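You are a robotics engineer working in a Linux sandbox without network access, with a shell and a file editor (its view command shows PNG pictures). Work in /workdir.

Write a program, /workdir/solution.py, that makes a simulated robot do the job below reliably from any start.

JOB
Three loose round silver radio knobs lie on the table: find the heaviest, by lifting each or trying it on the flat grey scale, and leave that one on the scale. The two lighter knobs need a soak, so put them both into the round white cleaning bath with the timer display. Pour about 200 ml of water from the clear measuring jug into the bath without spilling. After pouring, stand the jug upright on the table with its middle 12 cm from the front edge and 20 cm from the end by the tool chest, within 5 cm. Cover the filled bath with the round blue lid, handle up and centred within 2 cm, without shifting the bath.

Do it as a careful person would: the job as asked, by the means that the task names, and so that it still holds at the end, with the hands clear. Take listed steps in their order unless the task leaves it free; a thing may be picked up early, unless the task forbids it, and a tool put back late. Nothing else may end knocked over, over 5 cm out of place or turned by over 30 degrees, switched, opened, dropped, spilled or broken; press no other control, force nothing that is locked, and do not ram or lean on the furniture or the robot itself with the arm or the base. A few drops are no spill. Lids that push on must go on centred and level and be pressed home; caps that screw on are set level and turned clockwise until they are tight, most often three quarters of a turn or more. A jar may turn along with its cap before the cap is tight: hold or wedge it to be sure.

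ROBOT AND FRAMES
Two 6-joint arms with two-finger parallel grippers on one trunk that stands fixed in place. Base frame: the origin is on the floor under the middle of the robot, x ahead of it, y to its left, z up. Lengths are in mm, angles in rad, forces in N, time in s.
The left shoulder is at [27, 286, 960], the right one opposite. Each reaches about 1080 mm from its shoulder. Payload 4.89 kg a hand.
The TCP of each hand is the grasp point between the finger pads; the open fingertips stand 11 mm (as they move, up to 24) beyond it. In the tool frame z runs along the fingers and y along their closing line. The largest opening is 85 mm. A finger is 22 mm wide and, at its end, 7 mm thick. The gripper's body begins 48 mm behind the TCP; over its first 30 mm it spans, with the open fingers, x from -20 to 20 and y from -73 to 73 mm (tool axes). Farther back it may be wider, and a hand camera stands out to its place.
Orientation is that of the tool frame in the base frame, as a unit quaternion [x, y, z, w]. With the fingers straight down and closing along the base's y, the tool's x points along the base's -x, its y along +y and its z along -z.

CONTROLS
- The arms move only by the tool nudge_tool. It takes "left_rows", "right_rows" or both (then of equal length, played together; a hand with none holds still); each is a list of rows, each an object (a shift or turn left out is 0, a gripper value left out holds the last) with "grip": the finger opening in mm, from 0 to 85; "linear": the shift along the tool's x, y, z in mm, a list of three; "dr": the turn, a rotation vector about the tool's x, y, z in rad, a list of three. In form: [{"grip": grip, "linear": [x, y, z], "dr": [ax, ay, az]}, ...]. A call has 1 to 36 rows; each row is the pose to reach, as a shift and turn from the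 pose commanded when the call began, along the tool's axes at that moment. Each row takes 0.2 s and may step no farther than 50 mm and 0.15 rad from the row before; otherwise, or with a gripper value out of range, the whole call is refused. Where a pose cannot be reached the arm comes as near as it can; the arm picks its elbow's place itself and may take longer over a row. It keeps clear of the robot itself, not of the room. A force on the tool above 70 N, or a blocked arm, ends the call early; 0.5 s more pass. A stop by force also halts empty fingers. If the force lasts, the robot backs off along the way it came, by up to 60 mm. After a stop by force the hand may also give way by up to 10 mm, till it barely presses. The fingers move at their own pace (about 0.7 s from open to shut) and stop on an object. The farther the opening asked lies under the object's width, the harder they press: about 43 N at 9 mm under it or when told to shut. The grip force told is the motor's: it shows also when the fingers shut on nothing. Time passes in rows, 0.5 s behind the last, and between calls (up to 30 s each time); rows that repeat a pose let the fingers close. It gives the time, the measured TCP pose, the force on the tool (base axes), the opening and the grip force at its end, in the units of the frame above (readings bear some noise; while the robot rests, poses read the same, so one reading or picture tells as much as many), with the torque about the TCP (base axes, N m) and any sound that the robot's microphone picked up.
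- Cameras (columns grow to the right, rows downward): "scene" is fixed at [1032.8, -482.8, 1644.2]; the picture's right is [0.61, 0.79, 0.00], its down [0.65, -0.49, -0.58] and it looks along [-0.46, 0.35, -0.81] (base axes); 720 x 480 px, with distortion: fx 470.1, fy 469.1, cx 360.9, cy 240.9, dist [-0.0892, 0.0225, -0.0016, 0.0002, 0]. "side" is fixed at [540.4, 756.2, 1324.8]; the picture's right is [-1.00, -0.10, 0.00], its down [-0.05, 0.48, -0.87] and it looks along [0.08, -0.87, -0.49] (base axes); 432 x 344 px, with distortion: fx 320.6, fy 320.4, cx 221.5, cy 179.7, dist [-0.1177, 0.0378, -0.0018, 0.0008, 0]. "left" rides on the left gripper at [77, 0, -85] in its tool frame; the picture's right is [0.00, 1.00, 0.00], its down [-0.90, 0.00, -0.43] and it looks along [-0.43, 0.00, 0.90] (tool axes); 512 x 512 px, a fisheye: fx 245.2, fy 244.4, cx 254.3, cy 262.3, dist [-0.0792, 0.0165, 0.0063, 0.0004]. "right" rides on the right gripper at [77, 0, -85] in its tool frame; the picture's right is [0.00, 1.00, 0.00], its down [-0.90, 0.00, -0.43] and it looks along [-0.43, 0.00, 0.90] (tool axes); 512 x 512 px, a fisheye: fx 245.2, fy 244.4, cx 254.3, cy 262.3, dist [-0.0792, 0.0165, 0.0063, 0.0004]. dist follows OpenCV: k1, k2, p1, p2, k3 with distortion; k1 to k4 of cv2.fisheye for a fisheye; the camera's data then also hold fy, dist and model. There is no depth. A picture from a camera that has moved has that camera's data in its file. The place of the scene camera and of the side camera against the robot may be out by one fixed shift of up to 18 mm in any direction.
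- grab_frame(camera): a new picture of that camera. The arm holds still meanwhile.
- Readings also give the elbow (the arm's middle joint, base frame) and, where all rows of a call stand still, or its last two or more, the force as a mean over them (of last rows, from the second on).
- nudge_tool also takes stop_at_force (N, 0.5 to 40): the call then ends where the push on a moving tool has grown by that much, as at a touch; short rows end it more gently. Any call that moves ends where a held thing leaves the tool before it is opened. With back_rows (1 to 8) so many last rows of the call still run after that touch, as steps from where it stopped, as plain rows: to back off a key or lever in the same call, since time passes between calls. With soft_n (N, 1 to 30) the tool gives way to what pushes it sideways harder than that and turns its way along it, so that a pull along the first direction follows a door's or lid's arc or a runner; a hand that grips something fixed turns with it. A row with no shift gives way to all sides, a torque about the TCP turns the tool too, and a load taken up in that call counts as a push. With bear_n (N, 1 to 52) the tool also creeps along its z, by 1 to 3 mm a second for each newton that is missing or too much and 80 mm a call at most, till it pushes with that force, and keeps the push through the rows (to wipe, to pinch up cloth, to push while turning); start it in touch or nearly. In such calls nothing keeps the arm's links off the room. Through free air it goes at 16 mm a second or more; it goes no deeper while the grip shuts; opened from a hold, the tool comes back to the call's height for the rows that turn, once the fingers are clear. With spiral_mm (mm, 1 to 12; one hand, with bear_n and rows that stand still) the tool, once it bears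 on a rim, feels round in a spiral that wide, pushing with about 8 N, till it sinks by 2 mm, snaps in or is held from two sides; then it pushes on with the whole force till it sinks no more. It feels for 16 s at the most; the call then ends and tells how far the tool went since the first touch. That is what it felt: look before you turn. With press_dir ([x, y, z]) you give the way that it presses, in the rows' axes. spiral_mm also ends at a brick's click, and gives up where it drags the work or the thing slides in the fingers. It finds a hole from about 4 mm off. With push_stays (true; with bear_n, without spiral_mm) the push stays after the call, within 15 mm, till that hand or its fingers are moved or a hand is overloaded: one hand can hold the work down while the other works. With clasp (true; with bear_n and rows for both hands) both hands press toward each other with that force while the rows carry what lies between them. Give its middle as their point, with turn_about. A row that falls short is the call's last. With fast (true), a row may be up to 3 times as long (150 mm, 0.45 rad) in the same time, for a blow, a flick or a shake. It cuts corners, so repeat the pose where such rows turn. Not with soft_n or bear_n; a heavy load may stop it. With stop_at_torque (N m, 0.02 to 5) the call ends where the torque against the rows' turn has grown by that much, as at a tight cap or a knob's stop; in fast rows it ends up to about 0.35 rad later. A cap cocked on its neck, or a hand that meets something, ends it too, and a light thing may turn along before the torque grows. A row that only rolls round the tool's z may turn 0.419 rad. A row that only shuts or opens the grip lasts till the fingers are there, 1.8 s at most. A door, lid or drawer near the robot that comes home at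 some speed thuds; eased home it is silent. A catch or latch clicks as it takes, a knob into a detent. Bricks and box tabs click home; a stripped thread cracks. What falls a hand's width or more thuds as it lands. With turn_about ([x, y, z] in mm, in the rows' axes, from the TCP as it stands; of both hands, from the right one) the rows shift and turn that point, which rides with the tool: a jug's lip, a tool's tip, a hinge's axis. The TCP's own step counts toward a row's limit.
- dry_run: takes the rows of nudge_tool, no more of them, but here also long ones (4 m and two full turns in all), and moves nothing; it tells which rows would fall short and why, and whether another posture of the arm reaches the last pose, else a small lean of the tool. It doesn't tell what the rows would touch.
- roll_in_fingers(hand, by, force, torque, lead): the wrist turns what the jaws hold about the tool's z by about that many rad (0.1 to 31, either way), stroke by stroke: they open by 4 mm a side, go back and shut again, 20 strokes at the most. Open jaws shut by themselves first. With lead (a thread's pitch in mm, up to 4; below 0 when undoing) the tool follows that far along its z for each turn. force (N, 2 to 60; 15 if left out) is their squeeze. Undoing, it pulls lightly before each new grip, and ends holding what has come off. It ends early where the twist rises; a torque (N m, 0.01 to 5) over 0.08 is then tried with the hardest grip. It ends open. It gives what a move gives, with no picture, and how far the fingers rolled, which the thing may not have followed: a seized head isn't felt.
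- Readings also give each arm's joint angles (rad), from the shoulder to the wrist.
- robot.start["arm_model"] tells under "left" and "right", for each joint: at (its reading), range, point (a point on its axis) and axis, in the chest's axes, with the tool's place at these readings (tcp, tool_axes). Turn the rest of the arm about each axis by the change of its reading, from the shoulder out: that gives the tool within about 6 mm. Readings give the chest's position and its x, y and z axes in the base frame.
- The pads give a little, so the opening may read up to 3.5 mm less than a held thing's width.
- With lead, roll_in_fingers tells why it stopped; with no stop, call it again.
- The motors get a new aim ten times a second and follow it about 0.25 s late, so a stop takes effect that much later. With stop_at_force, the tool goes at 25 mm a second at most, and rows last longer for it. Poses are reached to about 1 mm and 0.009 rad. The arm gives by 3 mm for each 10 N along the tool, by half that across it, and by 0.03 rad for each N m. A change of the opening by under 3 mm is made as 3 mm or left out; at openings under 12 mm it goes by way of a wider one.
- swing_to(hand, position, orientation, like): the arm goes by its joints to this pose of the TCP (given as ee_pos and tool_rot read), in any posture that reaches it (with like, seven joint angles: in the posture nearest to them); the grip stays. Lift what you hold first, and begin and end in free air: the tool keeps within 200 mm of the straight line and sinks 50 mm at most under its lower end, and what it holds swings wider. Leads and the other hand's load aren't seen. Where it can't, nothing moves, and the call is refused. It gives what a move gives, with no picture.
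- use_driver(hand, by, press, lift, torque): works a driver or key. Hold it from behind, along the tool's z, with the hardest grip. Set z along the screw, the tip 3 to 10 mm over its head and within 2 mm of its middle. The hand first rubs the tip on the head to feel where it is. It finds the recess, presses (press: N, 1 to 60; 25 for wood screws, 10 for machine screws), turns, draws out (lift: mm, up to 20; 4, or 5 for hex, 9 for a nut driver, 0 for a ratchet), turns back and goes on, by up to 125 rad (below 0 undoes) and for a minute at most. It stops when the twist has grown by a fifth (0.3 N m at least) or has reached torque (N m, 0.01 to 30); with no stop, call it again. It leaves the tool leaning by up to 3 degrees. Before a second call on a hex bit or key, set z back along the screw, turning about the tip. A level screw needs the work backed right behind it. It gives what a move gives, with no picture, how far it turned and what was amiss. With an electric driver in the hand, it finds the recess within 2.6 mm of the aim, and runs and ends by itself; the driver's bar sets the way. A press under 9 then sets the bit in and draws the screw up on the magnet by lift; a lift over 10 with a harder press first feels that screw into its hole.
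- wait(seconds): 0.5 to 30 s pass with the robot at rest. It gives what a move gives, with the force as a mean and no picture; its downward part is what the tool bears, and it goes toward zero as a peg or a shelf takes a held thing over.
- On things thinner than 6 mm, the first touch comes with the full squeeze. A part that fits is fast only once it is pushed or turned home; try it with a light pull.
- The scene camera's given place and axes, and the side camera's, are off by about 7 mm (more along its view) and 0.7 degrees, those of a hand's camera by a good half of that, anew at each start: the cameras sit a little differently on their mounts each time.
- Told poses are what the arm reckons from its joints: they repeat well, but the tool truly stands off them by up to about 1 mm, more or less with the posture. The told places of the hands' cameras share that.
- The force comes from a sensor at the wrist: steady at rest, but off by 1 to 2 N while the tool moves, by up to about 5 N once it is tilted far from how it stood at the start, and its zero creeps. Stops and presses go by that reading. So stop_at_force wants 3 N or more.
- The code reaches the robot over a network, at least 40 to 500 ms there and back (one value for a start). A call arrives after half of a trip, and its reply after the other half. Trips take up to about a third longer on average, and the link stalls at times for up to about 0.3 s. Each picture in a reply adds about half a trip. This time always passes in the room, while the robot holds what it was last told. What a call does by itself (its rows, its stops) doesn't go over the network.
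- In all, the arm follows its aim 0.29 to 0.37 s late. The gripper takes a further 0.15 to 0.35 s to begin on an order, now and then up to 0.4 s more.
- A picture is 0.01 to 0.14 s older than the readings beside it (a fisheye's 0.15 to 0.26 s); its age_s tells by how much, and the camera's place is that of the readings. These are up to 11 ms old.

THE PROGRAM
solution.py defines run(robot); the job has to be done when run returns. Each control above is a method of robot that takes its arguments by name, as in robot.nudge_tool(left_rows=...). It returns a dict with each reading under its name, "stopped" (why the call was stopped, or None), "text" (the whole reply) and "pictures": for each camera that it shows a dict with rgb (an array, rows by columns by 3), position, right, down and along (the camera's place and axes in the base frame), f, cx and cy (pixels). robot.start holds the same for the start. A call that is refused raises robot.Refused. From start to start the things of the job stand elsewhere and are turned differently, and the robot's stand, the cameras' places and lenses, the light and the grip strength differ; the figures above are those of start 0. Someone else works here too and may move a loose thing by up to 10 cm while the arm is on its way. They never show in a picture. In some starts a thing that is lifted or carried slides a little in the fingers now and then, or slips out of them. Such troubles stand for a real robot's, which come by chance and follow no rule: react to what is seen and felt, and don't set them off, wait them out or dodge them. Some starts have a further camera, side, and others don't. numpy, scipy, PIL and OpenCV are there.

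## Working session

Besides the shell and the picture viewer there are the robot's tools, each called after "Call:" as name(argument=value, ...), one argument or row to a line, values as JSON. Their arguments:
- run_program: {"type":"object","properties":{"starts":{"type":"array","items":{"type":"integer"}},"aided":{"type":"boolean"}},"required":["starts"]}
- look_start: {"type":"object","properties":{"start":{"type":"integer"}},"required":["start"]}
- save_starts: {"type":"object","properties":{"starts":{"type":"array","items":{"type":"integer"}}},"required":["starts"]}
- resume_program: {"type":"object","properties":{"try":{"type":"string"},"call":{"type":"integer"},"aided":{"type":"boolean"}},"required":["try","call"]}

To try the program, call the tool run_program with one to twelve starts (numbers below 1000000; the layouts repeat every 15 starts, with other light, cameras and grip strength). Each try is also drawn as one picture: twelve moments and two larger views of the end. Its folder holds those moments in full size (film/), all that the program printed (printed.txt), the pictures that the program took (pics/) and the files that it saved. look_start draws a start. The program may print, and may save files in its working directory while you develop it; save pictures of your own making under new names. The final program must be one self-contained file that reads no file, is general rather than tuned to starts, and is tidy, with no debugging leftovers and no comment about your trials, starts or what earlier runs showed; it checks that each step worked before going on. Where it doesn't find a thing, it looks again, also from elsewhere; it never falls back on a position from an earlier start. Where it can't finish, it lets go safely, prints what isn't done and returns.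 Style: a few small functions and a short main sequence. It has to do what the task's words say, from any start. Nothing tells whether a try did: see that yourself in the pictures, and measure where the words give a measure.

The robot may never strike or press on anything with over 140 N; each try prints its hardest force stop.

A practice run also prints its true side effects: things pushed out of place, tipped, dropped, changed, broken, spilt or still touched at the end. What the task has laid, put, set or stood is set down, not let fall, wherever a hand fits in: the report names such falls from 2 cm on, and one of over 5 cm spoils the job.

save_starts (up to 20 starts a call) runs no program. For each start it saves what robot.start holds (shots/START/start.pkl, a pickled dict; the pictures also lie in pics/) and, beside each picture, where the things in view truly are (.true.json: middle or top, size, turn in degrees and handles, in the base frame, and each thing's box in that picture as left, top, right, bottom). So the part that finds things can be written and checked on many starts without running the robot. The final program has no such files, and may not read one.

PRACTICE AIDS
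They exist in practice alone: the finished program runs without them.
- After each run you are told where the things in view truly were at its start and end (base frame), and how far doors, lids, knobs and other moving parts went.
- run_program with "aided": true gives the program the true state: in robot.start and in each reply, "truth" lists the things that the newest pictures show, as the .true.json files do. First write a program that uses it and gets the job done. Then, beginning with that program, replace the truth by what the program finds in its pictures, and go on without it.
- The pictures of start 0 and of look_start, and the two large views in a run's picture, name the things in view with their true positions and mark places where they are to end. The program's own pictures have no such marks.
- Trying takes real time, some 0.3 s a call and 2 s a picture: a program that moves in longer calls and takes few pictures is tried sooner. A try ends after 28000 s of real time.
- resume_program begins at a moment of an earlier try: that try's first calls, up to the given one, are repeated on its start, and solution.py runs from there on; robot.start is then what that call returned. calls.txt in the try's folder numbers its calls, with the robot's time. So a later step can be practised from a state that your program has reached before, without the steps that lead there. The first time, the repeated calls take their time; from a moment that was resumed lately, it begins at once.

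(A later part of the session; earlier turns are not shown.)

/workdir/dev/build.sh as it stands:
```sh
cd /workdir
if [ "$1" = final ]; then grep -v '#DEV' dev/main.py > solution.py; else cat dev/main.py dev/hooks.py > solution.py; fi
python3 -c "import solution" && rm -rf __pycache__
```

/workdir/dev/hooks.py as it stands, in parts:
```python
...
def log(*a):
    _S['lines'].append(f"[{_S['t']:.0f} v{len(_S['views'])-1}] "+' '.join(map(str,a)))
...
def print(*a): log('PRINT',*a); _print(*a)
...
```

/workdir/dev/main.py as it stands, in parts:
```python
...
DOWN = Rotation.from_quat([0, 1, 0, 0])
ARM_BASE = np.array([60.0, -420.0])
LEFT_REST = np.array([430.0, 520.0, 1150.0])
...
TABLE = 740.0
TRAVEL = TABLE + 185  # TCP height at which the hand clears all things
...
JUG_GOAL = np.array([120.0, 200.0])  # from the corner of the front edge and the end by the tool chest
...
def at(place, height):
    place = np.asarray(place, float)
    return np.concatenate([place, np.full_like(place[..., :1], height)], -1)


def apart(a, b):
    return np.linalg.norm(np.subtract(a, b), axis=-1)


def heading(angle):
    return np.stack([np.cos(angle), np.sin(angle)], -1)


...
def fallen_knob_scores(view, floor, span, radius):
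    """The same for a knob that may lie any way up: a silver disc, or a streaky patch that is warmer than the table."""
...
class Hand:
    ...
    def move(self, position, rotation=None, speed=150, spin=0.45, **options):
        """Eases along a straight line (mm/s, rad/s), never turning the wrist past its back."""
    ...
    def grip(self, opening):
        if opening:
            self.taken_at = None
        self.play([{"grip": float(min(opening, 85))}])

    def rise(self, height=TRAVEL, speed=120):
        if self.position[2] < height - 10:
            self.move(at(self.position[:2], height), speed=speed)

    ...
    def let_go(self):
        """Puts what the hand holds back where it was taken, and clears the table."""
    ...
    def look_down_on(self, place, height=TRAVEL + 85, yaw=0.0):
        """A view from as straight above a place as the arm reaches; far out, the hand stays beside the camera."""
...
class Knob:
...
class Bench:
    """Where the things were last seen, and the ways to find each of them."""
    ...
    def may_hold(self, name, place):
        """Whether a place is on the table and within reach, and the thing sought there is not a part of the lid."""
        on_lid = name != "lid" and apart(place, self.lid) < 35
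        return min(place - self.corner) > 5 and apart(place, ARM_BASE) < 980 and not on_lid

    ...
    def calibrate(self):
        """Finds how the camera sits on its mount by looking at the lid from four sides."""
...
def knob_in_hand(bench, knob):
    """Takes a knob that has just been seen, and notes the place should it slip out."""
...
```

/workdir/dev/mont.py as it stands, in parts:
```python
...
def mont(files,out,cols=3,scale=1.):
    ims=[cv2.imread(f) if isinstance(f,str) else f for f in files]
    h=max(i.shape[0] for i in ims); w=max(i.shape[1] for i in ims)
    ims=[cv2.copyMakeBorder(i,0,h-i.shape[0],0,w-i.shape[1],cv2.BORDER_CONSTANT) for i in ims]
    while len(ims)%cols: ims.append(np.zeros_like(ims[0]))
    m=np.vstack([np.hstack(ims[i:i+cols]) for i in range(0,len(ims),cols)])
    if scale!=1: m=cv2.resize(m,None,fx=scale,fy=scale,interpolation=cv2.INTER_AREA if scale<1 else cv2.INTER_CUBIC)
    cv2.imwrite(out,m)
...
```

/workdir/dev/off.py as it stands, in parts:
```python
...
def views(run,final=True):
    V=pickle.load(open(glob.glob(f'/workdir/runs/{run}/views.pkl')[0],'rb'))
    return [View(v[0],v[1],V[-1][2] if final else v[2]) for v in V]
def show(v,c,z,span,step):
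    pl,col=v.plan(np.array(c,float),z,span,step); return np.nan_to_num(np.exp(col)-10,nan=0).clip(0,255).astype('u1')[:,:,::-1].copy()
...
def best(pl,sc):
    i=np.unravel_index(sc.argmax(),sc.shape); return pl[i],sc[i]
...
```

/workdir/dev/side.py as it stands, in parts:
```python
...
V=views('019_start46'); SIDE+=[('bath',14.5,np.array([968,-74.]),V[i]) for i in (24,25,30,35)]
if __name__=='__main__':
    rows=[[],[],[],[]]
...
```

View /workdir/dev/m.png

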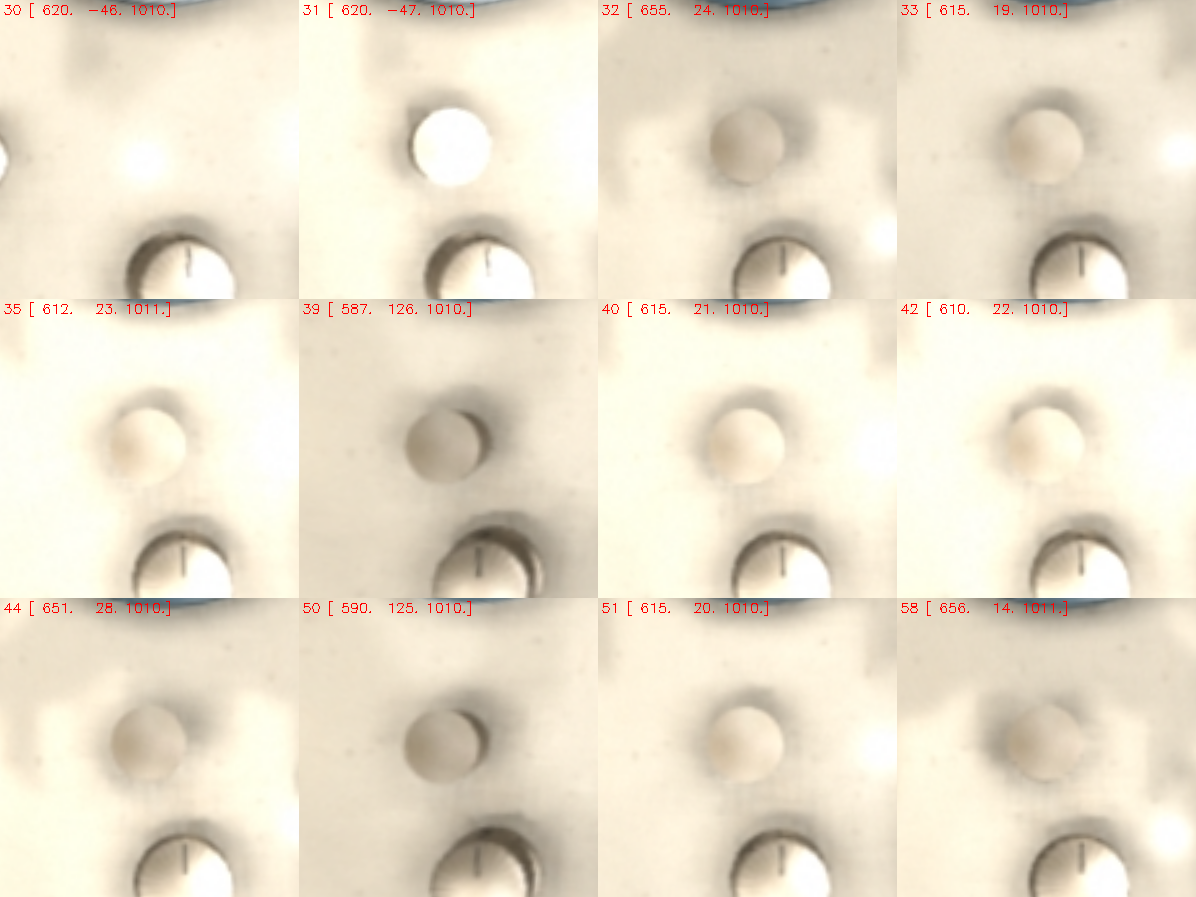

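```bash
cd /workdir/dev; head -50 x4.py; echo ------; head -40 x3.py; echo -----; head -30 kl.py; cd ..; grep -H "left the tool" runs/0{18,25,27,30}_start*/log.txt | sed -E 's/runs\///; s/\/log.txt:/ /; s/STOP stopped in (row [0-9]+).*now the/\1/' | cut -c1-110
```

```text
def things(r):
    t=r['truth']; return t['things'] if isinstance(t,dict) else t
def get(r,name): return next((u for u in things(r) if name in u['name']),None)
def run(robot):
    hand=Hand(robot,'right'); Hand(robot,'left').move(LEFT_REST)
    bench=Bench(hand)
    b=get(robot.start,'ultra'); bench.bath=np.array(b['centre'][:2])+12*heading(np.radians(b['yaw']+90))
    bench.corner=np.array(get(robot.start,'table end')['top'][:2])+10-JUG_GOAL
    bench.lid=np.array(get(robot.start,'bath lid')['centre'][:2]); bench.calibrate()
    j=get(robot.start,'jug'); bench.handle=np.radians(j['yaw']); bench.jug=np.array(j['centre'][:2])-15*heading(bench.handle)
    bench.display=bench.corner+[39,590]
    for u in things(robot.start):
        if 'pulled' in u['name']: bench.knobs.append(Knob(np.array(u['centre'][:2]),20.5 if 'tuning' in u['name'] else 14.5))
    big=bench.corner[0]<340
    knob=next(k for k in bench.knobs if (k.radius>18)==big)
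    bench.inspect_knob(knob,knob.place)
    C=bench.corner
    for name,spot in (('traycorner',C+[266,462]),('scaleedge',C+[200,505]),('lidedge',bench.lid+[80,-10]),('traywall',C+[305,464]),('onlid',bench.lid+[48,20]),('board',C+[395,390]),('intray',C+[300,505]),('gap',C+[250,540])):
        try: pick_knob(bench,knob)
        except Trouble as t: log('PICKFAIL',t); hand.rise(); continue
        log('held',hand.opening,hand.position)
        try:
            hand.rise(TABLE+80); hand.move(at(spot,TABLE+80),DOWN); hand.move(at(spot,TABLE+55)); hand.grip(hand.opening+16)
        except Trouble as t: log(t)
        v=hand.look_down_on(spot,TABLE+270); r=robot.wait(seconds=.5); hand.play([{}])
        u=min((u for u in things(_S['reply']) if 'pulled' in u['name']),key=lambda u:apart(u['centre'][:2],spot))
        pl,sc=knob_scores(v,TABLE,130,knob.radius); p=np.array(u['centre'][:2])
        log('ODD',name,knob.radius,u['centre'],u.get('tilt'),sc[apart(pl,p)<8].max().round(2))
        hand.look_down_on(spot+[50,-50],TABLE+270)
        knob.place,knob.view=p,v
------

def things(r):
    t=r['truth']; return t['things'] if isinstance(t,dict) else t
def get(r,name): return next((u for u in things(r) if name in u['name']),None)
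def run(robot):
    hand=Hand(robot,'right'); Hand(robot,'left').move(LEFT_REST)
    bench=Bench(hand)
    b=get(robot.start,'ultra'); bath=np.array(b['centre'][:2])+12*heading(np.radians(b['yaw']+90))
    goal=np.array(get(robot.start,'table end')['top'][:2])+10
    bench.corner=goal-JUG_GOAL; bench.lid=np.array(get(robot.start,'bath lid')['centre'][:2]); bench.calibrate()
    phi,zg=0.62,107
    j=get(robot.start,'jug'); handle=np.radians(j['yaw']); axis=np.array(j['centre'][:2])-15*heading(handle)
    bench.jug=axis; bench.find_jug(); full=volume_below(bench.level)
    side=np.copysign(1,-handle)
    grip=at(55*heading(-side*phi),zg)
    hold=turned(-side*phi)*Rotation.from_rotvec([0,0.057,0])*turned(side*np.pi/2)*DOWN
    def tr(tag):
        j=get(_S['reply'],'jug'); R=(hand.rotation*hold.inv())
        if j: log(tag,'w',hand.opening,'gf',_S['reply']['right_grasp_force'],'c',(R.inv().apply(j['centre']-hand.position)+grip).round().astype(int),'h',(R.inv().apply(j['handles'][0]-hand.position)+grip).round().astype(int),'tilt',j['tilt'],round(np.degrees(np.arccos(min(1,R.as_matrix()[2,2]))),1))
    def wt(tag):
        R=[robot.wait(seconds=1.5) for _ in range(4)]
        log(tag,[r['right_ft_force'] for r in R],[r['right_wrist_torque'] for r in R])
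    wt('empty')
    ok=hand.reach(at(axis,TABLE)+turned(handle).apply(grip),turned(handle)*hold,26); tr(f'at {ok}')
    centre, _, share, _ = trace_circle(hand.view(), bench.jug, TABLE + bench.level, jug_radius(bench.level), 6)
    log('jug at grip', (centre - bench.jug).round(1), round(share, 2))
    hand.grip(0); tr('shut')
    hand.rise(BATH_RIM+25+zg,speed=70); tr('up'); wt('up')
    def tip(tilt, beyond, above, **pace):
        facing = turned(bearing(bath) - 0.1)
        jug = facing * Rotation.from_rotvec([0, -tilt, 0])
        spout = at(bath, BATH_RIM) + facing.apply([beyond, 0, above])
        hand.move(spout + jug.apply(grip - JUG_SPOUT), jug * hold, **pace)
    def over_bath(tilt, **pace):
        degrees, beyond, above = np.transpose(SPOUT_PATH)
        tip(tilt, np.interp(np.degrees(tilt), degrees, beyond), np.interp(np.degrees(tilt), degrees, above), **pace)
    ready=min(0.8, tilt_keeping(full) - 0.13)
    tip(0, -210, 168, speed=90, spin=0.4); tr('near'); hand.view(); wt('near')
    tip(ready - 0.05, -35, 130, speed=70, spin=0.25)
    over_bath(ready, speed=45); tr('ready'); wt('ready')
-----
from off import *
R=pickle.load(open('kn.pkl','rb'))
K={}
extra={'015_start18':(385,214),'015_start22':(388,240),'015_start24':(425,245)}
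for run in {r['run'] for r in R}:
    P=[]
    for l in open(f'../runs/{run}/log.txt'):
        m=re.match(r'\[\d+ v(\d+)\] knob \[ *([-\d.]+) +([-\d.]+) *\]',l)
        if m: P.append([float(m[2]),float(m[3])])
    if run in extra: P.append(extra[run])
    K[run]=np.array(P)
def feats(colours,radius):
    grey = cv2.GaussianBlur(np.nan_to_num(colours.mean(-1)), (5, 5), 0.7)
    dips = cv2.morphologyEx(grey, cv2.MORPH_BLACKHAT, cv2.getStructuringElement(cv2.MORPH_ELLIPSE, (9, 9)))
    outline = np.tanh((dips / 0.055) ** 2)
    dark = grey < np.log(215) - 0.8
    F=[ring_mean(outline, radius - 3, radius), round_edges(-colours.mean(-1), radius - 3, (1, 3)), ring_mean(dark, 0, radius - 3), ring_mean(outline + (grey < 1) / 2, radius + 5, radius + 12)]
    for tone in ([-2,0,2.],[-4,4,0.],[-2,1,1.]):
        F.append(round_edges(cv2.GaussianBlur(colours@tone,(5,5),1),radius-1,(1,3)))
    return np.array(F)[:,44:53,44:53].reshape(len(F),-1)
G={}
for r in R:
    r['F']=F=feats(r['col'].astype('f4'),r['r']); r['s0']=((F[0]+F[1]-F[2]/2-F[3])/2).max(); r['s1']=((F[0]+F[1]-F[2]/2-F[3]+np.maximum(F[4],0))/2).max()
    r['t']=apart(K[r['run']],r['p']).min()
    G.setdefault((r['run'],r['i']),[]).append(r)
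out=[]
for g in G.values():
    for r in g:
        if not any(o['s1']>r['s1'] and apart(o['p'],r['p'])<22 for o in g): out.append(r)
pickle.dump(out,open('kl.pkl','wb')); print(len(out))
018_start45 [291 v38] row 4 [670.5, 40.2, 819.9] [0.1, 0.1, -0.3]
018_start46 [363 v43] STOP stopped in row 16 (right hand): the held thing left the tool; the commanded pose is
018_start48 [322 v43] row 7 [751.8, -209.4, 933.1] [-0.5, 1.7, -0.1]
018_start48 [388 v48] row 8 [578.1, -221.9, 924.4] [0.1, 1.2, -0.9]
018_start49 [111 v30] row 4 [656.3, 19.4, 819.7] [0.3, -0.4, -0.1]
018_start53 [306 v39] row 5 [605.1, 117.2, 820.2] [-0.2, -0.2, 0.3]
018_start53 [334 v41] row 4 [663.4, 55.7, 818.9] [-0.4, -0.1, -0.4]
025_start59 [166 v35] row 5 [687.2, -174.3, 892.3] [0.1, -0.2, -0.3]
025_start76 [252 v37] STOP stopped in row 10 (right hand): the held thing left the tool; the commanded pose is
025_start76 [376 v44] row 6 [594.5, 124.8, 820.0] [0.4, 0.1, -0.1]
025_start76 [676 v70] row 7 [497.0, 25.8, 936.2] [0.5, -0.2, 0.2]
027_start103 [105 v28] row 6 [614.6, 60.0, 840.2] [-0.2, -0.4, 0.6]
027_start111 [277 v40] row 7 [723.2, -241.0, 914.6] [-0.9, -0.4, 0.2]
030_start215 [290 v38] row 4 [567.2, -48.5, 814.8] [0.2, 0.4, 0.6]
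030_start619 [195 v36] row 4 [598.5, -81.8, 815.0] [-0.1, 0.0, -0.8]
030_start720 [126 v30] row 4 [620.3, -45.1, 815.4] [-0.2, 0.3, -0.5]
030_start821 [285 v39] row 6 [475.6, 194.2, 814.4] [-0.6, -0.4, 0.7]
```

```bash
cd /workdir/dev; cat > x8.py <<'E'

def things(r):
    t=r['truth']; return t['things'] if isinstance(t,dict) else t
def get(r,name): return next((u for u in things(r) if name in u['name']),None)
def run(robot):
    hand=Hand(robot,'right'); Hand(robot,'left').move(LEFT_REST)
    bench=Bench(hand)
    b=get(robot.start,'ultra'); bench.bath=np.array(b['centre'][:2])+12*heading(np.radians(b['yaw']+90))
    C=bench.corner=np.array(get(robot.start,'table end')['top'][:2])+10-JUG_GOAL
    bench.lid=np.array(get(robot.start,'bath lid')['centre'][:2]); bench.calibrate()
    j=get(robot.start,'jug'); bench.handle=np.radians(j['yaw']); bench.jug=np.array(j['centre'][:2])-15*heading(bench.handle)
    bench.display=bench.corner+[39,590]
    rng=np.random.default_rng(int(abs(hand.mount[0])*1e6))
    def knobs():
        hand.look_down_on(C+[280,330],TABLE+400)
        return [u for u in things(robot.grab_frame(camera='right')) if 'pulled' in u['name']]
    log('SCENE',repr(dict(corner=C.tolist(),bath=bench.bath.tolist(),lid=bench.lid.tolist(),jug=bench.jug.tolist(),handle=float(bench.handle))))
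    U=knobs()
    for rnd in range(2):
        bench.knobs=[Knob(np.array(u['centre'][:2]),20.5 if 'tuning' in u['name'] else 14.5) for u in U if u['centre'][2]>700]
        for knob,spot in zip(bench.knobs,rng.permutation([[270,400],[290,290],[240,340]])):
            try:
                knob.view=hand.look_down_on(knob.place,TABLE+270)
                with knob_in_hand(bench,knob):
                    p=C+spot+rng.uniform(-25,25,2)
                    hand.rise(TABLE+175); hand.move(at(p,TABLE+175),DOWN)
                    hand.move(at(p,TABLE+rng.uniform(105,140)),Rotation.from_rotvec([-rng.uniform(0.9,1.35),0,0])*DOWN,spin=0.45); hand.grip(70)
                    hand.move(at(p,TRAVEL),DOWN)
            except Trouble as t: log('FAIL',t); hand.let_go()
        U=knobs()
        log('KNOBS',repr([(20.5 if 'tuning' in u['name'] else 14.5,u['centre'],u.get('tilt')) for u in U]))
        for k,u in enumerate(U):
            p=np.array(u['centre'][:2])
            if u['centre'][2]<700 or not bench.may_hold('knob',p) or u.get('tilt',0)<20: continue
            p=p+rng.uniform(-5,5,2)
            try:
                for o in ([0,0],[-70,0],[35,60],[35,-60]):
                    hand.look_down_on(p+o,TABLE+270)
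                log('VIEWS',k)
            except Trouble as t: log('FAIL',t)
        hand.look_down_on(C+[150,450],TABLE+370); log('LOOKOUT')
E
cd ..; cat dev/main.py dev/x8.py dev/hooks.py > solution.py; python3 -c "import solution"
```

```text
(no output)
```

Call:
run_program(
  starts=[720,101,102,103,108,109,113,114],
  aided=true,
)

```text
start 720: the program ran to its end; ended at 268 s after 120 calls; force stops 0; side effects: old knob was dropped, not set down; pulled tuning knob was let fall 8 cm into its place; picture: runs/031_start720/film.png
truly, at the start (base frame, mm): pulled tuning knob middle [671.0, 38.0, 749.0], turned -180.0 degrees; parts scale pan top [513.0, 220.0, 758.0], turned -90.0 degrees; pulled tone knob middle [620.0, -46.0, 749.0], turned 174.0 degrees; ultrasonic bath middle [892.0, -140.0, 800.0], turned -180.0 degrees; pulled tone knob middle [603.0, -150.0, 749.0], turned 22.0 degrees; water jug middle [469.0, -279.0, 812.0], turned -87.0 degrees; table end top [480.0, -180.0, 740.0], turned -90.0 degrees; bath lid middle [478.0, 31.0, 756.0], turned -94.0 degrees; parts scale middle [495.0, 220.0, 749.0], turned -90.0 degrees; sponge middle [620.0, -270.0, 756.0]; parts scale tare button middle [409.0, 165.0, 759.0], slid to -0.0 (shut 0.0, open 2.0)
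truly, at the end (base frame, mm): pulled tuning knob middle [684.0, 42.0, 749.0], turned -163.0 degrees; parts scale pan top [513.0, 220.0, 758.0], turned -90.0 degrees; pulled tone knob middle [622.0, 88.0, 749.0], turned 77.0 degrees; ultrasonic bath middle [892.0, -140.0, 800.0], turned -180.0 degrees; pulled tone knob middle [568.0, 28.0, 754.0], turned -137.0 degrees; water jug middle [469.0, -279.0, 812.0], turned -87.0 degrees; table end top [480.0, -180.0, 740.0], turned -90.0 degrees; bath lid middle [478.0, 31.0, 756.0], turned -94.0 degrees; sorting tray middle [678.0, 215.0, 750.0], turned -90.0 degrees; parts scale middle [495.0, 220.0, 749.0], turned -90.0 degrees; tuner circuit board middle [780.0, 25.0, 749.0], turned -82.0 degrees; parts scale tare button middle [409.0, 165.0, 759.0], slid to -0.0 (shut 0.0, open 2.0); bath start button middle [857.0, -47.0, 774.0], slid to -0.0 (shut 0.0, open 2.0); soldering iron rest middle [890.0, 120.0, 766.0], turned -10.0 degrees; soldering iron middle [909.0, 117.0, 780.0], turned -10.0 degrees; sponge middle [619.0, -272.0, 756.0]
truly, parts that move: parts scale tare button slides from 0 (shut) to 2 (open) mm: -0 at the start, -0 to -0 on the way, -0 at the end; bath start button slides from 0 (shut) to 2 (open) mm: -0 at the start, -0 to -0 on the way, -0 at the end; soldering station heat knob turns from 0 (shut) to 270 (open) degrees: 0 at the start, 0 to 0 on the way, 0 at the end; soldering station power button slides from 0 (shut) to 2 (open) mm: -0 at the start, -0 to -0 on the way, -0 at the end

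start 101: the program ran to its end; ended at 252 s after 110 calls; force stops 0; side effects: old knob was dropped, not set down; old knob was dropped, not set down; old knob was dropped, not set down; pulled tuning knob was let fall 10 cm into its place; pulled tone knob was let fall 10 cm into its place; pulled tone knob was let fall 12 cm into its place; picture: runs/031_start101/film.png
truly, at the start (base frame, mm): pulled tuning knob middle [565.0, 42.0, 749.0], turned 127.0 degrees; parts scale pan top [463.0, 220.0, 758.0], turned -90.0 degrees; pulled tone knob middle [703.0, -117.0, 749.0], turned -152.0 degrees; ultrasonic bath middle [803.0, -246.0, 800.0], turned -91.0 degrees; pulled tone knob middle [563.0, -169.0, 749.0], turned 102.0 degrees; water jug middle [410.0, -255.0, 812.0], turned -90.0 degrees; table end top [430.0, -180.0, 740.0], turned -90.0 degrees; bath lid middle [430.0, 20.0, 756.0], turned -90.0 degrees; sponge middle [570.0, -270.0, 756.0]; bath start button middle [710.0, -279.0, 774.0], slid to -0.0 (shut 0.0, open 2.0); parts scale tare button middle [359.0, 165.0, 759.0], slid to -0.0 (shut 0.0, open 2.0); parts scale middle [445.0, 220.0, 749.0], turned -90.0 degrees; sorting tray middle [628.0, 215.0, 750.0], turned -90.0 degrees
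truly, at the end (base frame, mm): pulled tuning knob middle [552.0, -67.0, 750.0], turned 133.0 degrees; parts scale pan top [463.0, 220.0, 758.0], turned -90.0 degrees; pulled tone knob middle [606.0, -47.0, 749.0], turned 106.0 degrees; ultrasonic bath middle [803.0, -246.0, 800.0], turned -91.0 degrees; pulled tone knob middle [580.0, -89.0, 749.0], turned 40.0 degrees; water jug middle [410.0, -255.0, 812.0], turned -90.0 degrees; table end top [430.0, -180.0, 740.0], turned -90.0 degrees; bath lid middle [430.0, 20.0, 756.0], turned -90.0 degrees; parts scale middle [445.0, 220.0, 749.0], turned -90.0 degrees; sorting tray middle [628.0, 215.0, 750.0], turned -90.0 degrees; parts scale tare button middle [359.0, 165.0, 759.0], slid to -0.0 (shut 0.0, open 2.0); tuner circuit board middle [730.0, 25.0, 749.0], turned -82.0 degrees; soldering iron rest middle [840.0, 120.0, 766.0], turned -10.0 degrees; soldering iron middle [859.0, 116.0, 780.0], turned -10.0 degrees; dial cord pulley middle [597.0, 465.0, 756.0], turned to 0.0 degrees (shut 0.0, open 360.0); three pulley bracket middle [605.0, 462.0, 753.0], turned -90.0 degrees
truly, parts that move: bath start button slides from 0 (shut) to 2 (open) mm: -0 at the start, -0 to -0 on the way, -0 at the end; parts scale tare button slides from 0 (shut) to 2 (open) mm: -0 at the start, -0 to -0 on the way, -0 at the end; dial cord pulley turns from 0 (shut) to 360 (open) degrees: 0 at the start, 0 to 0 on the way, 0 at the end; soldering station power button slides from 0 (shut) to 2 (open) mm: -0 at the start, -0 to -0 on the way, -0 at the end; soldering station heat knob turns from 0 (shut) to 270 (open) degrees: 0 at the start, 0 to 0 on the way, 0 at the end

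start 102: the program ran to its end; ended at 307 s after 131 calls; force stops 0; side effects: old knob was dropped, not set down; old knob was dropped, not set down; pulled tuning knob was let fall 11 cm into its place; pulled tone knob was let fall 10 cm into its place; picture: runs/031_start102/film.png
truly, at the start (base frame, mm): pulled tuning knob middle [629.0, 19.0, 749.0], turned -168.0 degrees; parts scale pan top [463.0, 220.0, 758.0], turned -90.0 degrees; pulled tone knob middle [625.0, -80.0, 749.0], turned -78.0 degrees; ultrasonic bath middle [813.0, -162.0, 800.0], turned -23.0 degrees; pulled tone knob middle [608.0, -145.0, 749.0], turned -66.0 degrees; water jug middle [393.0, -218.0, 812.0], turned 74.0 degrees; table end top [430.0, -180.0, 740.0], turned -90.0 degrees; bath lid middle [430.0, 20.0, 756.0], turned -90.0 degrees; sponge middle [570.0, -270.0, 756.0]; parts scale middle [445.0, 220.0, 749.0], turned -90.0 degrees; sorting tray middle [628.0, 215.0, 750.0], turned -90.0 degrees
truly, at the end (base frame, mm): pulled tuning knob middle [523.0, 106.0, 749.0], turned -168.0 degrees; parts scale pan top [463.0, 220.0, 758.0], turned -90.0 degrees; pulled tone knob middle [849.0, 28.0, 754.0], turned -129.0 degrees; ultrasonic bath middle [813.0, -162.0, 800.0], turned -23.0 degrees; pulled tone knob middle [544.0, 13.0, 749.0], turned -41.0 degrees; water jug middle [393.0, -218.0, 812.0], turned 74.0 degrees; table end top [430.0, -180.0, 740.0], turned -90.0 degrees; bath lid middle [430.0, 20.0, 756.0], turned -90.0 degrees; sorting tray middle [628.0, 215.0, 750.0], turned -90.0 degrees; parts scale middle [445.0, 220.0, 749.0], turned -90.0 degrees; tuner circuit board middle [730.0, 25.0, 749.0], turned -82.0 degrees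; parts scale tare button middle [359.0, 165.0, 759.0], slid to -0.0 (shut 0.0, open 2.0); soldering iron rest middle [840.0, 120.0, 766.0], turned -10.0 degrees; soldering iron middle [859.0, 116.0, 780.0], turned -10.0 degrees; dial cord pulley middle [597.0, 465.0, 756.0], turned to 0.0 degrees (shut 0.0, open 360.0); sponge middle [570.0, -270.0, 756.0]
truly, parts that move: dial cord pulley turns from 0 (shut) to 360 (open) degrees: 0 at the start, 0 to 0 on the way, 0 at the end; dial cord pulley turns from 0 (shut) to 360 (open) degrees: -0 at the start, -0 to -0 on the way, -0 at the end; dial cord pulley turns from 0 (shut) to 360 (open) degrees: -0 at the start, -0 to -0 on the way, -0 at the end; parts scale tare button slides from 0 (shut) to 2 (open) mm: -0 at the start, -0 to -0 on the way, -0 at the end; dial cord pulley turns from 0 (shut) to 360 (open) degrees: 0 at the start, 0 to 0 on the way, 0 at the end; bath start button slides from 0 (shut) to 2 (open) mm: -0 at the start, -0 to -0 on the way, -0 at the end; soldering station power button slides from 0 (shut) to 2 (open) mm: -0 at the start, -0 to -0 on the way, -0 at the end; soldering station heat knob turns from 0 (shut) to 270 (open) degrees: 0 at the start, 0 to 0 on the way, 0 at the end

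start 103: the program ran to its end; ended at 212 s after 104 calls; force stops 0; side effects: old knob was dropped, not set down; old knob was dropped, not set down; pulled tuning knob was let fall 9 cm into its place; pulled tone knob was let fall 9 cm into its place; picture: runs/031_start103/film.png
truly, at the start (base frame, mm): pulled tuning knob middle [672.0, 49.0, 749.0], turned 52.0 degrees; parts scale pan top [513.0, 220.0, 758.0], turned -90.0 degrees; pulled tone knob middle [692.0, -66.0, 749.0], turned 122.0 degrees; ultrasonic bath middle [800.0, -224.0, 800.0], turned -71.0 degrees; pulled tone knob middle [565.0, -112.0, 749.0], turned -61.0 degrees; water jug middle [450.0, -254.0, 812.0], turned -12.0 degrees; table end top [480.0, -180.0, 740.0], turned -90.0 degrees; bath lid middle [480.0, 20.0, 756.0], turned -90.0 degrees; sponge middle [620.0, -270.0, 756.0]; bath start button middle [723.0, -287.0, 774.0], slid to -0.0 (shut 0.0, open 2.0)
truly, at the end (base frame, mm): pulled tuning knob middle [698.0, -110.0, 749.0], turned 17.0 degrees; parts scale pan top [513.0, 220.0, 758.0], turned -90.0 degrees; pulled tone knob middle [656.0, 30.0, 749.0], turned 118.0 degrees; ultrasonic bath middle [800.0, -224.0, 800.0], turned -71.0 degrees; pulled tone knob middle [631.0, -98.0, 749.0], turned -42.0 degrees; water jug middle [450.0, -254.0, 812.0], turned -12.0 degrees; table end top [480.0, -180.0, 740.0], turned -90.0 degrees; bath lid middle [480.0, 20.0, 756.0], turned -90.0 degrees; sorting tray middle [678.0, 215.0, 750.0], turned -90.0 degrees; parts scale middle [495.0, 220.0, 749.0], turned -90.0 degrees; tuner circuit board middle [780.0, 25.0, 749.0], turned -82.0 degrees; parts scale tare button middle [409.0, 165.0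, 759.0], slid to -0.0 (shut 0.0, open 2.0); soldering iron rest middle [890.0, 120.0, 766.0], turned -10.0 degrees; soldering iron middle [909.0, 116.0, 780.0], turned -10.0 degrees; sponge middle [621.0, -276.0, 756.0]
truly, parts that move: bath start button slides from 0 (shut) to 2 (open) mm: -0 at the start, -0 to -0 on the way, -0 at the end; parts scale tare button slides from 0 (shut) to 2 (open) mm: -0 at the start, -0 to -0 on the way, -0 at the end; dial cord pulley turns from 0 (shut) to 360 (open) degrees: 0 at the start, 0 to 0 on the way, 0 at the end; soldering station power button slides from 0 (shut) to 2 (open) mm: -0 at the start, -0 to -0 on the way, -0 at the end; soldering station heat knob turns from 0 (shut) to 270 (open) degrees: 0 at the start, 0 to 0 on the way, 0 at the end

start 108: the program ran to its end; ended at 279 s after 131 calls; force stops 0; side effects: old knob was dropped, not set down; pulled tuning knob was let fall 9 cm into its place; picture: runs/031_start108/film.png
truly, at the start (base frame, mm): pulled tuning knob middle [648.0, -7.0, 749.0], turned 59.0 degrees; parts scale pan top [463.0, 170.0, 758.0], turned -90.0 degrees; pulled tone knob middle [612.0, -84.0, 749.0], turned -65.0 degrees; ultrasonic bath middle [791.0, -331.0, 800.0], turned -20.0 degrees; pulled tone knob middle [579.0, -224.0, 749.0], turned 38.0 degrees; water jug middle [364.0, -272.0, 812.0], turned -88.0 degrees; table end top [430.0, -230.0, 740.0], turned -90.0 degrees; bath lid middle [447.0, -18.0, 756.0], turned -82.0 degrees; sponge middle [570.0, -320.0, 756.0]; parts scale tare button middle [359.0, 115.0, 759.0], slid to -0.0 (shut 0.0, open 2.0); parts scale middle [445.0, 170.0, 749.0], turned -90.0 degrees
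truly, at the end (base frame, mm): pulled tuning knob middle [527.0, -211.0, 749.0], turned 149.0 degrees; parts scale pan top [463.0, 170.0, 758.0], turned -90.0 degrees; pulled tone knob middle [731.0, -246.0, 754.0], turned -78.0 degrees; ultrasonic bath middle [791.0, -331.0, 800.0], turned -20.0 degrees; pulled tone knob middle [710.0, -274.0, 754.0], turned -20.0 degrees; water jug middle [364.0, -272.0, 812.0], turned -88.0 degrees; table end top [430.0, -230.0, 740.0], turned -90.0 degrees; bath lid middle [447.0, -18.0, 756.0], turned -82.0 degrees; sorting tray middle [628.0, 165.0, 750.0], turned -90.0 degrees; parts scale middle [445.0, 170.0, 749.0], turned -90.0 degrees; tuner circuit board middle [730.0, -25.0, 749.0], turned -82.0 degrees; parts scale tare button middle [359.0, 115.0, 759.0], slid to -0.0 (shut 0.0, open 2.0); soldering iron rest middle [840.0, 70.0, 766.0], turned -10.0 degrees; soldering iron middle [859.0, 67.0, 780.0], turned -10.0 degrees; sponge middle [570.0, -320.0, 756.0]; dial cord pulley middle [597.0, 415.0, 756.0], turned to 0.0 degrees (shut 0.0, open 360.0)
truly, parts that move: parts scale tare button slides from 0 (shut) to 2 (open) mm: -0 at the start, -0 to -0 on the way, -0 at the end; dial cord pulley turns from 0 (shut) to 360 (open) degrees: 0 at the start, 0 to 0 on the way, 0 at the end; soldering station heat knob turns from 0 (shut) to 270 (open) degrees: 0 at the start, 0 to 0 on the way, 0 at the end; soldering station power button slides from 0 (shut) to 2 (open) mm: -0 at the start, -0 to -0 on the way, -0 at the end

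start 109: the program ran to its end; ended at 233 s after 118 calls; force stops 0; side effects: old knob was dropped, not set down; old knob was dropped, not set down; old knob was dropped, not set down; pulled tuning knob was let fall 10 cm into its place; pulled tone knob was let fall 10 cm into its place; pulled tone knob was let fall 11 cm into its place; picture: runs/031_start109/film.png
truly, at the start (base frame, mm): pulled tuning knob middle [688.0, 53.0, 749.0], turned 173.0 degrees; parts scale pan top [513.0, 220.0, 758.0], turned -90.0 degrees; pulled tone knob middle [691.0, -34.0, 749.0], turned 31.0 degrees; ultrasonic bath middle [872.0, -196.0, 800.0], turned -7.0 degrees; pulled tone knob middle [655.0, -105.0, 749.0], turned -14.0 degrees; water jug middle [444.0, -270.0, 812.0], turned 86.0 degrees; table end top [480.0, -180.0, 740.0], turned -90.0 degrees; bath lid middle [523.0, 22.0, 756.0], turned -94.0 degrees; sponge middle [620.0, -270.0, 756.0]; parts scale middle [495.0, 220.0, 749.0], turned -90.0 degrees; sorting tray middle [678.0, 215.0, 750.0], turned -90.0 degrees; parts scale tare button middle [409.0, 165.0, 759.0], slid to -0.0 (shut 0.0, open 2.0); dial cord pulley middle [647.0, 465.0, 756.0], turned to 0.0 degrees (shut 0.0, open 360.0)
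truly, at the end (base frame, mm): pulled tuning knob middle [674.0, -100.0, 749.0], turned 169.0 degrees; parts scale pan top [513.0, 220.0, 758.0], turned -90.0 degrees; pulled tone knob middle [632.0, 76.0, 749.0], turned 103.0 degrees; ultrasonic bath middle [872.0, -196.0, 800.0], turned -7.0 degrees; pulled tone knob middle [587.0, -121.0, 749.0], turned 23.0 degrees; water jug middle [444.0, -270.0, 812.0], turned 86.0 degrees; table end top [480.0, -180.0, 740.0], turned -90.0 degrees; bath lid middle [523.0, 22.0, 756.0], turned -94.0 degrees; sorting tray middle [678.0, 215.0, 750.0], turned -90.0 degrees; parts scale middle [495.0, 220.0, 749.0], turned -90.0 degrees; parts scale tare button middle [409.0, 165.0, 759.0], slid to -0.0 (shut 0.0, open 2.0); tuner circuit board middle [780.0, 25.0, 749.0], turned -82.0 degrees; soldering iron rest middle [890.0, 120.0, 766.0], turned -10.0 degrees; soldering iron middle [909.0, 117.0, 780.0], turned -10.0 degrees; sponge middle [620.0, -270.0, 756.0]
truly, parts that move: parts scale tare button slides from 0 (shut) to 2 (open) mm: -0 at the start, -0 to -0 on the way, -0 at the end; dial cord pulley turns from 0 (shut) to 360 (open) degrees: 0 at the start, 0 to 0 on the way, 0 at the end; bath start button slides from 0 (shut) to 2 (open) mm: -0 at the start, -0 to -0 on the way, -0 at the end; soldering station heat knob turns from 0 (shut) to 270 (open) degrees: 0 at the start, 0 to 0 on the way, 0 at the end; soldering station power button slides from 0 (shut) to 2 (open) mm: -0 at the start, -0 to -0 on the way, -0 at the end

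start 113: the program ran to its end; ended at 256 s after 110 calls; force stops 0; side effects: old knob was dropped, not set down; old knob was dropped, not set down; old knob was dropped, not set down; pulled tuning knob was let fall 10 cm into its place; pulled tone knob was let fall 11 cm into its place; pulled tone knob was let fall 8 cm into its place; picture: runs/031_start113/film.png
truly, at the start (base frame, mm): pulled tuning knob middle [689.0, 30.0, 749.0], turned -39.0 degrees; parts scale pan top [513.0, 220.0, 758.0], turned -90.0 degrees; pulled tone knob middle [784.0, -103.0, 749.0], turned 178.0 degrees; ultrasonic bath middle [849.0, -273.0, 800.0], turned -116.0 degrees; pulled tone knob middle [605.0, -156.0, 749.0], turned -94.0 degrees; water jug middle [460.0, -255.0, 812.0], turned -90.0 degrees; table end top [480.0, -180.0, 740.0], turned -90.0 degrees; bath lid middle [480.0, 20.0, 756.0], turned -90.0 degrees; sponge middle [620.0, -270.0, 756.0]; parts scale tare button middle [409.0, 165.0, 759.0], slid to -0.0 (shut 0.0, open 2.0)
truly, at the end (base frame, mm): pulled tuning knob middle [660.0, -24.0, 749.0], turned -159.0 degrees; parts scale pan top [513.0, 220.0, 758.0], turned -90.0 degrees; pulled tone knob middle [612.0, 24.0, 749.0], turned 180.0 degrees; ultrasonic bath middle [849.0, -273.0, 800.0], turned -116.0 degrees; pulled tone knob middle [664.0, -228.0, 749.0], turned 103.0 degrees; water jug middle [460.0, -255.0, 812.0], turned -90.0 degrees; table end top [480.0, -180.0, 740.0], turned -90.0 degrees; bath lid middle [480.0, 20.0, 756.0], turned -90.0 degrees; sorting tray middle [678.0, 215.0, 750.0], turned -90.0 degrees; parts scale middle [495.0, 220.0, 749.0], turned -90.0 degrees; parts scale tare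 button middle [409.0, 165.0, 759.0], slid to -0.0 (shut 0.0, open 2.0); tuner circuit board middle [780.0, 25.0, 749.0], turned -82.0 degrees; soldering iron rest middle [890.0, 120.0, 766.0], turned -10.0 degrees; soldering iron middle [909.0, 117.0, 780.0], turned -10.0 degrees; sponge middle [619.0, -272.0, 756.0]
truly, parts that move: parts scale tare button slides from 0 (shut) to 2 (open) mm: -0 at the start, -0 to -0 on the way, -0 at the end; bath start button slides from 0 (shut) to 2 (open) mm: -0 at the start, -0 to -0 on the way, -0 at the end; soldering station power button slides from 0 (shut) to 2 (open) mm: -0 at the start, -0 to -0 on the way, -0 at the end; soldering station heat knob turns from 0 (shut) to 270 (open) degrees: 0 at the start, 0 to 0 on the way, 0 at the end

start 114: the program crashed; ended at 164 s after 75 calls; force stops 0; side effects: old knob is still touched; old knob was dropped, not set down; pulled tone knob was let fall 9 cm into its place; picture: runs/031_start114/film.png
truly, at the start (base frame, mm): pulled tuning knob middle [681.0, -9.0, 749.0], turned -176.0 degrees; parts scale pan top [513.0, 220.0, 758.0], turned -90.0 degrees; pulled tone knob middle [599.0, -29.0, 749.0], turned 26.0 degrees; ultrasonic bath middle [818.0, -196.0, 800.0], turned -93.0 degrees; pulled tone knob middle [553.0, -117.0, 749.0], turned 44.0 degrees; water jug middle [423.0, -294.0, 812.0], turned -89.0 degrees; table end top [480.0, -180.0, 740.0], turned -90.0 degrees; bath lid middle [439.0, 29.0, 756.0], turned 168.0 degrees; sponge middle [620.0, -270.0, 756.0]; parts scale tare button middle [409.0, 165.0, 759.0], slid to -0.0 (shut 0.0, open 2.0)
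truly, at the end (base frame, mm): pulled tuning knob middle [663.0, 17.0, 881.0], turned -177.0 degrees; parts scale pan top [513.0, 220.0, 758.0], turned -90.0 degrees; pulled tone knob middle [594.0, -27.0, 749.0], turned 28.0 degrees; ultrasonic bath middle [818.0, -196.0, 800.0], turned -93.0 degrees; pulled tone knob middle [534.0, 76.0, 749.0], turned 120.0 degrees; water jug middle [423.0, -294.0, 812.0], turned -89.0 degrees; table end top [480.0, -180.0, 740.0], turned -90.0 degrees; bath lid middle [439.0, 29.0, 756.0], turned 168.0 degrees; tuner circuit board middle [780.0, 25.0, 749.0], turned -82.0 degrees; sorting tray middle [678.0, 215.0, 750.0], turned -90.0 degrees; soldering iron rest middle [890.0, 120.0, 766.0], turned -10.0 degrees; parts scale middle [495.0, 220.0, 749.0], turned -90.0 degrees; bath start button middle [724.0, -226.0, 774.0], slid to -0.0 (shut 0.0, open 2.0); soldering iron middle [909.0, 116.0, 780.0], turned -10.0 degrees; parts scale tare button middle [409.0, 165.0, 759.0], slid to -0.0 (shut 0.0, open 2.0); sponge middle [620.0, -270.0, 756.0]
truly, parts that move: parts scale tare button slides from 0 (shut) to 2 (open) mm: -0 at the start, -0 to -0 on the way, -0 at the end; bath start button slides from 0 (shut) to 2 (open) mm: -0 at the start, -0 to -0 on the way, -0 at the end; dial cord pulley turns from 0 (shut) to 360 (open) degrees: 0 at the start, 0 to 0 on the way, 0 at the end; soldering station power button slides from 0 (shut) to 2 (open) mm: -0 at the start, -0 to -0 on the way, -0 at the end; soldering station heat knob turns from 0 (shut) to 270 (open) degrees: 0 at the start, 0 to 0 on the way, 0 at the end
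Traceback (most recent call last):
  File "solution.py", line 980, in run
    hand.move(at(p,TABLE+rng.uniform(105,140)),Rotation.from_rotvec([-rng.uniform(0.9,1.35),0,0])*DOWN,spin=0.45); hand.grip(70)
    ~~~~~~~~~^^^^^^^^^^^^^^^^^^^^^^^^^^^^^^^^^^^^^^^^^^^^^^^^^^^^^^^^^^^^^^^^^^^^^^^^^^^^^^^^^^^^^^^^^^^^^^^^^^^^
  File "solution.py", line 377, in move
    raise Trouble(f"the hand fell short of {np.round(position)}")
<run_path>.Trouble: the hand fell short of [665.  34. 856.]

During handling of the above exception, another exception occurred:

Traceback (most recent call last):
  File "solution.py", line 1029, in run
    try: _run(_Robot(robot))
         ~~~~^^^^^^^^^^^^^^^
  File "solution.py", line 982, in run
    except Trouble as t: log('FAIL',t); hand.let_go()
                                        ~~~~~~~~~~~^^
  File "solution.py", line 419, in let_go
    self.rise(height)
    ~~~~~~~~~^^^^^^^^
  File "solution.py", line 387, in rise
    self.move(at(self.position[:2], height), speed=speed)
    ~~~~~~~~~^^^^^^^^^^^^^^^^^^^^^^^^^^^^^^^^^^^^^^^^^^^^
  File "solution.py", line 377, in move
    raise Trouble(f"the hand fell short of {np.round(position)}")
<run_path>.Trouble: the hand fell short of [664.  32. 925.]
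```

```bash
cd /workdir; grep -H -E "KNOBS|FAIL" runs/031_start*/log.txt | sed -E 's/runs\/031_start//; s/\/log.txt://; s/\.0//g' | cut -c1-150
```

```text
101[131 v9] KNOBS [(20.5, [596, -19, 749], 0), (14.5, [636, -281, 749], 0), (14.5, [592, -194, 749], 0)]
101[240 v14] KNOBS [(20.5, [552, -67, 750], 0), (14.5, [606, -47, 749], 180), (14.5, [580, -89, 749], 0)]
102[133 v9] KNOBS [(20.5, [577, -77, 749], 0), (14.5, [848, 26, 754], 94), (14.5, [629, 87, 754], 94)]
102[233 v20] FAIL the fingers shut to 32 mm
102[277 v22] KNOBS [(20.5, [523, 106, 749], 0), (14.5, [849, 28, 754], 94), (14.5, [544, 13, 749], 180)]
103[45 v6] FAIL the fingers shut to 0 mm
103[109 v9] KNOBS [(20.5, [607, 53, 749], 0), (14.5, [664, -45, 749], 0), (14.5, [613, -214, 749], 180)]
103[170 v16] FAIL the held thing slipped out
103[209 v18] KNOBS [(20.5, [698, -110, 749], 0), (14.5, [656, 30, 749], 0), (14.5, [631, -98, 749], 0)]
108[135 v9] KNOBS [(20.5, [574, 26, 749], 0), (14.5, [571, -98, 754], 94), (14.5, [659, -285, 749], 0)]
108[201 v16] FAIL the fingers shut to 0 mm
108[244 v18] KNOBS [(20.5, [527, -211, 749], 180), (14.5, [731, -246, 754], 94), (14.5, [710, -274, 754], 94)]
109[120 v9] KNOBS [(20.5, [625, -22, 749], 0), (14.5, [590, -102, 749], 180), (14.5, [670, -177, 749], 180)]
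109[231 v22] KNOBS [(20.5, [674, -100, 749], 0), (14.5, [632, 76, 749], 0), (14.5, [587, -121, 749], 0)]
113[139 v9] KNOBS [(20.5, [651, -134, 749], 0), (14.5, [606, 50, 749], 180), (14.5, [636, 26, 749], 0)]
113[253 v18] KNOBS [(20.5, [660, -24, 749], 0), (14.5, [612, 24, 749], 0), (14.5, [664, -228, 749], 0)]
114[83 v7] FAIL the fingers shut to 0 mm
114[124 v9] KNOBS [(20.5, [632, -22, 749], 180), (14.5, [594, -27, 749], 0), (14.5, [534, 76, 749], 0)]
114[162 v15] FAIL the hand fell short of [665.  34. 856.]
720[128 v9] KNOBS [(20.5, [628, 22, 749], 0), (14.5, [612, -17, 749], 0), (14.5, [892, -274, 754], 94)]
720[206 v16] FAIL the fingers shut to 0 mm
720[235 v17] FAIL the held thing slipped out
720[239 v18] KNOBS [(20.5, [684, 42, 749], 180), (14.5, [622, 88, 749], 0), (14.5, [568, 28, 754], 149)]
```

```bash
cd /workdir; sh dev/build.sh final; cd dev; cat > fd.py <<'E'
from off import *
def samples():
    S=[]
    for d in sorted(glob.glob('/workdir/runs/031_start*')):
        run=d.split('/')[-1]; V=views(run); new=[]
        for l in open(d+'/log.txt'):
            m=re.match(r'\[\d+ v(\d+)\] (SCENE|KNOBS|VIEWS|LOOKOUT) ?(.*)',l)
            if not m: continue
            i=int(m[1])
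            if m[2]=='SCENE': sc=ast.literal_eval(m[3])
            if m[2]=='KNOBS': K=ast.literal_eval(m[3]); far=[V[i]]
            if m[2]=='VIEWS':
                k=int(m[3]); S.append(dict(run=run,r=K[k][0],p=np.array(K[k][1][:2]),tilt=K[k][2],V=V[i-3:i+1],far=far,others=[np.array(u[1][:2]) for j,u in enumerate(K) if j!=k],**sc))
            if m[2]=='LOOKOUT': far.append(V[i])
    V=views('030_start720'); sc=next(s for s in S if s['run']=='031_start720')
    S.append(dict(sc,run='030_720',r=14.5,p=np.array([615,24.]),tilt=180,V=[V[i] for i in (35,31,39,44)],far=[V[34],V[41]],others=[np.array([671,38]),np.array([603,-150])]))
    return S
def ok(s,pl):
    m=(apart(pl,s['lid'])>35)&((pl-s['corner']).min(-1)>5)&(apart(pl,ARM_BASE)<980)
    for o in s['others']: m&=apart(pl,o)>26
    return m
def centred(fn,v,c,span,r):
    pl,sc=fn(v,TABLE,span+130,r); o=np.round(c-v.position[:2]).astype(int)+130
    sl=np.s_[o[0]:o[0]+2*span+1,o[1]:o[1]+2*span+1]; return pl[sl],sc[sl]
def judge(s,pl,sc):
    d=apart(pl,s['p']); b,v=best(pl,np.where(d<22,sc,-9)); f,w=best(pl,np.where((d>30)&ok(s,pl),sc,-9))
    return v,apart(b,s['p']),w,f
if __name__=='__main__':
    L=[]
    for n,s in enumerate(samples()):
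        M=[centred(fallen_knob_scores,v,s['V'][0].position[:2],110,s['r']) for v in s['V']]
        pl=M[0][0]
        f=lambda sc:'%.2f/%2.0f/%.2f'%judge(s,pl,sc)[:3]
        print(n,s['run'][-3:],s['r'],s['tilt'],' '.join(f(m[1]) for m in M),'| mean',f(np.mean([m[1] for m in M],0)),'| far',' '.join('%.2f'%judge(s,*fallen_knob_scores(v,TABLE,400,s['r']))[0] for v in s['far']))
        for v in s['V']:
            im=show(v,s['p'],756,37,0.5); cv2.putText(im,str(n),(3,14),0,0.45,(0,0,255),1); L.append(im)
    mont(L,'m.png',8,1)
E
python3 fd.py
```

```text
0 101 14.5 180 0.48/ 6/0.26 0.62/ 3/0.23 0.52/ 2/0.28 0.65/ 1/0.22 | mean 0.48/ 2/0.19 | far 0.42 0.58
1 102 14.5 94 0.80/ 2/0.31 0.72/ 1/0.25 0.82/ 3/0.31 0.77/ 3/0.29 | mean 0.76/ 2/0.27 | far 0.71 0.55
2 102 14.5 94 0.56/ 3/0.30 0.52/ 3/0.29 0.45/ 2/0.31 0.52/ 4/0.29 | mean 0.47/ 3/0.27 | far 0.52 0.54
3 102 14.5 94 0.80/ 2/0.28 0.72/ 1/0.26 0.80/ 3/0.32 0.78/ 2/0.27 | mean 0.75/ 2/0.26 | far 0.76 0.53
4 102 14.5 180 0.44/ 2/0.24 0.50/ 3/0.25 0.57/ 2/0.26 0.69/ 2/0.25 | mean 0.50/ 2/0.19 | far 0.53 0.52
5 103 14.5 180 0.38/ 1/0.24 0.53/ 2/0.28 0.57/ 2/0.27 0.36/ 1/0.34 | mean 0.39/ 1/0.17 | far 0.50 0.45
6 108 14.5 94 0.68/ 3/0.29 0.66/ 2/0.34 0.78/ 3/0.19 0.75/ 2/0.38 | mean 0.71/ 2/0.25 | far 0.74 0.70
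7 108 20.5 180 0.42/ 2/0.22 0.44/ 3/0.19 0.47/ 3/0.23 0.54/ 2/0.23 | mean 0.42/ 2/0.14 | far 0.52 0.66
8 108 14.5 94 0.61/ 3/0.33 0.49/ 5/0.26 0.53/ 6/0.33 0.09/16/0.31 | mean 0.35/ 5/0.18 | far 0.42 -0.38
9 108 14.5 94 0.51/ 2/0.27 0.56/ 3/0.33 0.57/ 4/0.32 0.32/13/0.35 | mean 0.43/ 4/0.18 | far 0.54 0.13
10 109 14.5 180 0.35/ 2/0.21 0.41/ 2/0.24 0.51/ 4/0.23 0.60/ 2/0.28 | mean 0.42/ 2/0.20 | far 0.55 0.53
11 109 14.5 180 0.48/ 2/0.28 0.47/ 1/0.22 0.48/ 4/0.32 0.41/ 3/0.33 | mean 0.43/ 2/0.18 | far 0.54 0.65
12 113 14.5 180 0.50/ 2/0.27 0.51/ 3/0.27 0.50/ 2/0.27 0.74/ 2/0.26 | mean 0.52/ 2/0.25 | far 0.80 0.45
13 114 20.5 180 0.37/ 2/0.20 0.58/ 1/0.21 0.50/ 1/0.20 0.58/ 3/0.22 | mean 0.41/ 1/0.16 | far 0.42 0.37
14 720 14.5 94 0.57/ 2/0.33 0.49/ 2/0.34 0.44/ 2/0.28 0.56/ 3/0.32 | mean 0.49/ 3/0.26 | far -0.11 -0.40
15 720 20.5 180 0.43/ 1/0.29 0.54/ 0/0.24 0.60/ 2/0.24 0.26/ 4/0.27 | mean 0.34/ 1/0.23 | far 0.26 0.34
16 720 14.5 149 0.56/ 1/0.29 0.46/ 6/0.38 0.53/ 1/0.29 0.61/ 0/0.26 | mean 0.52/ 1/0.23 | far 0.54 0.53
17 720 14.5 180 0.41/13/0.40 0.28/ 6/0.36 0.54/ 2/0.28 0.51/ 4/0.37 | mean 0.36/ 5/0.26 | far 0.43 0.41
```

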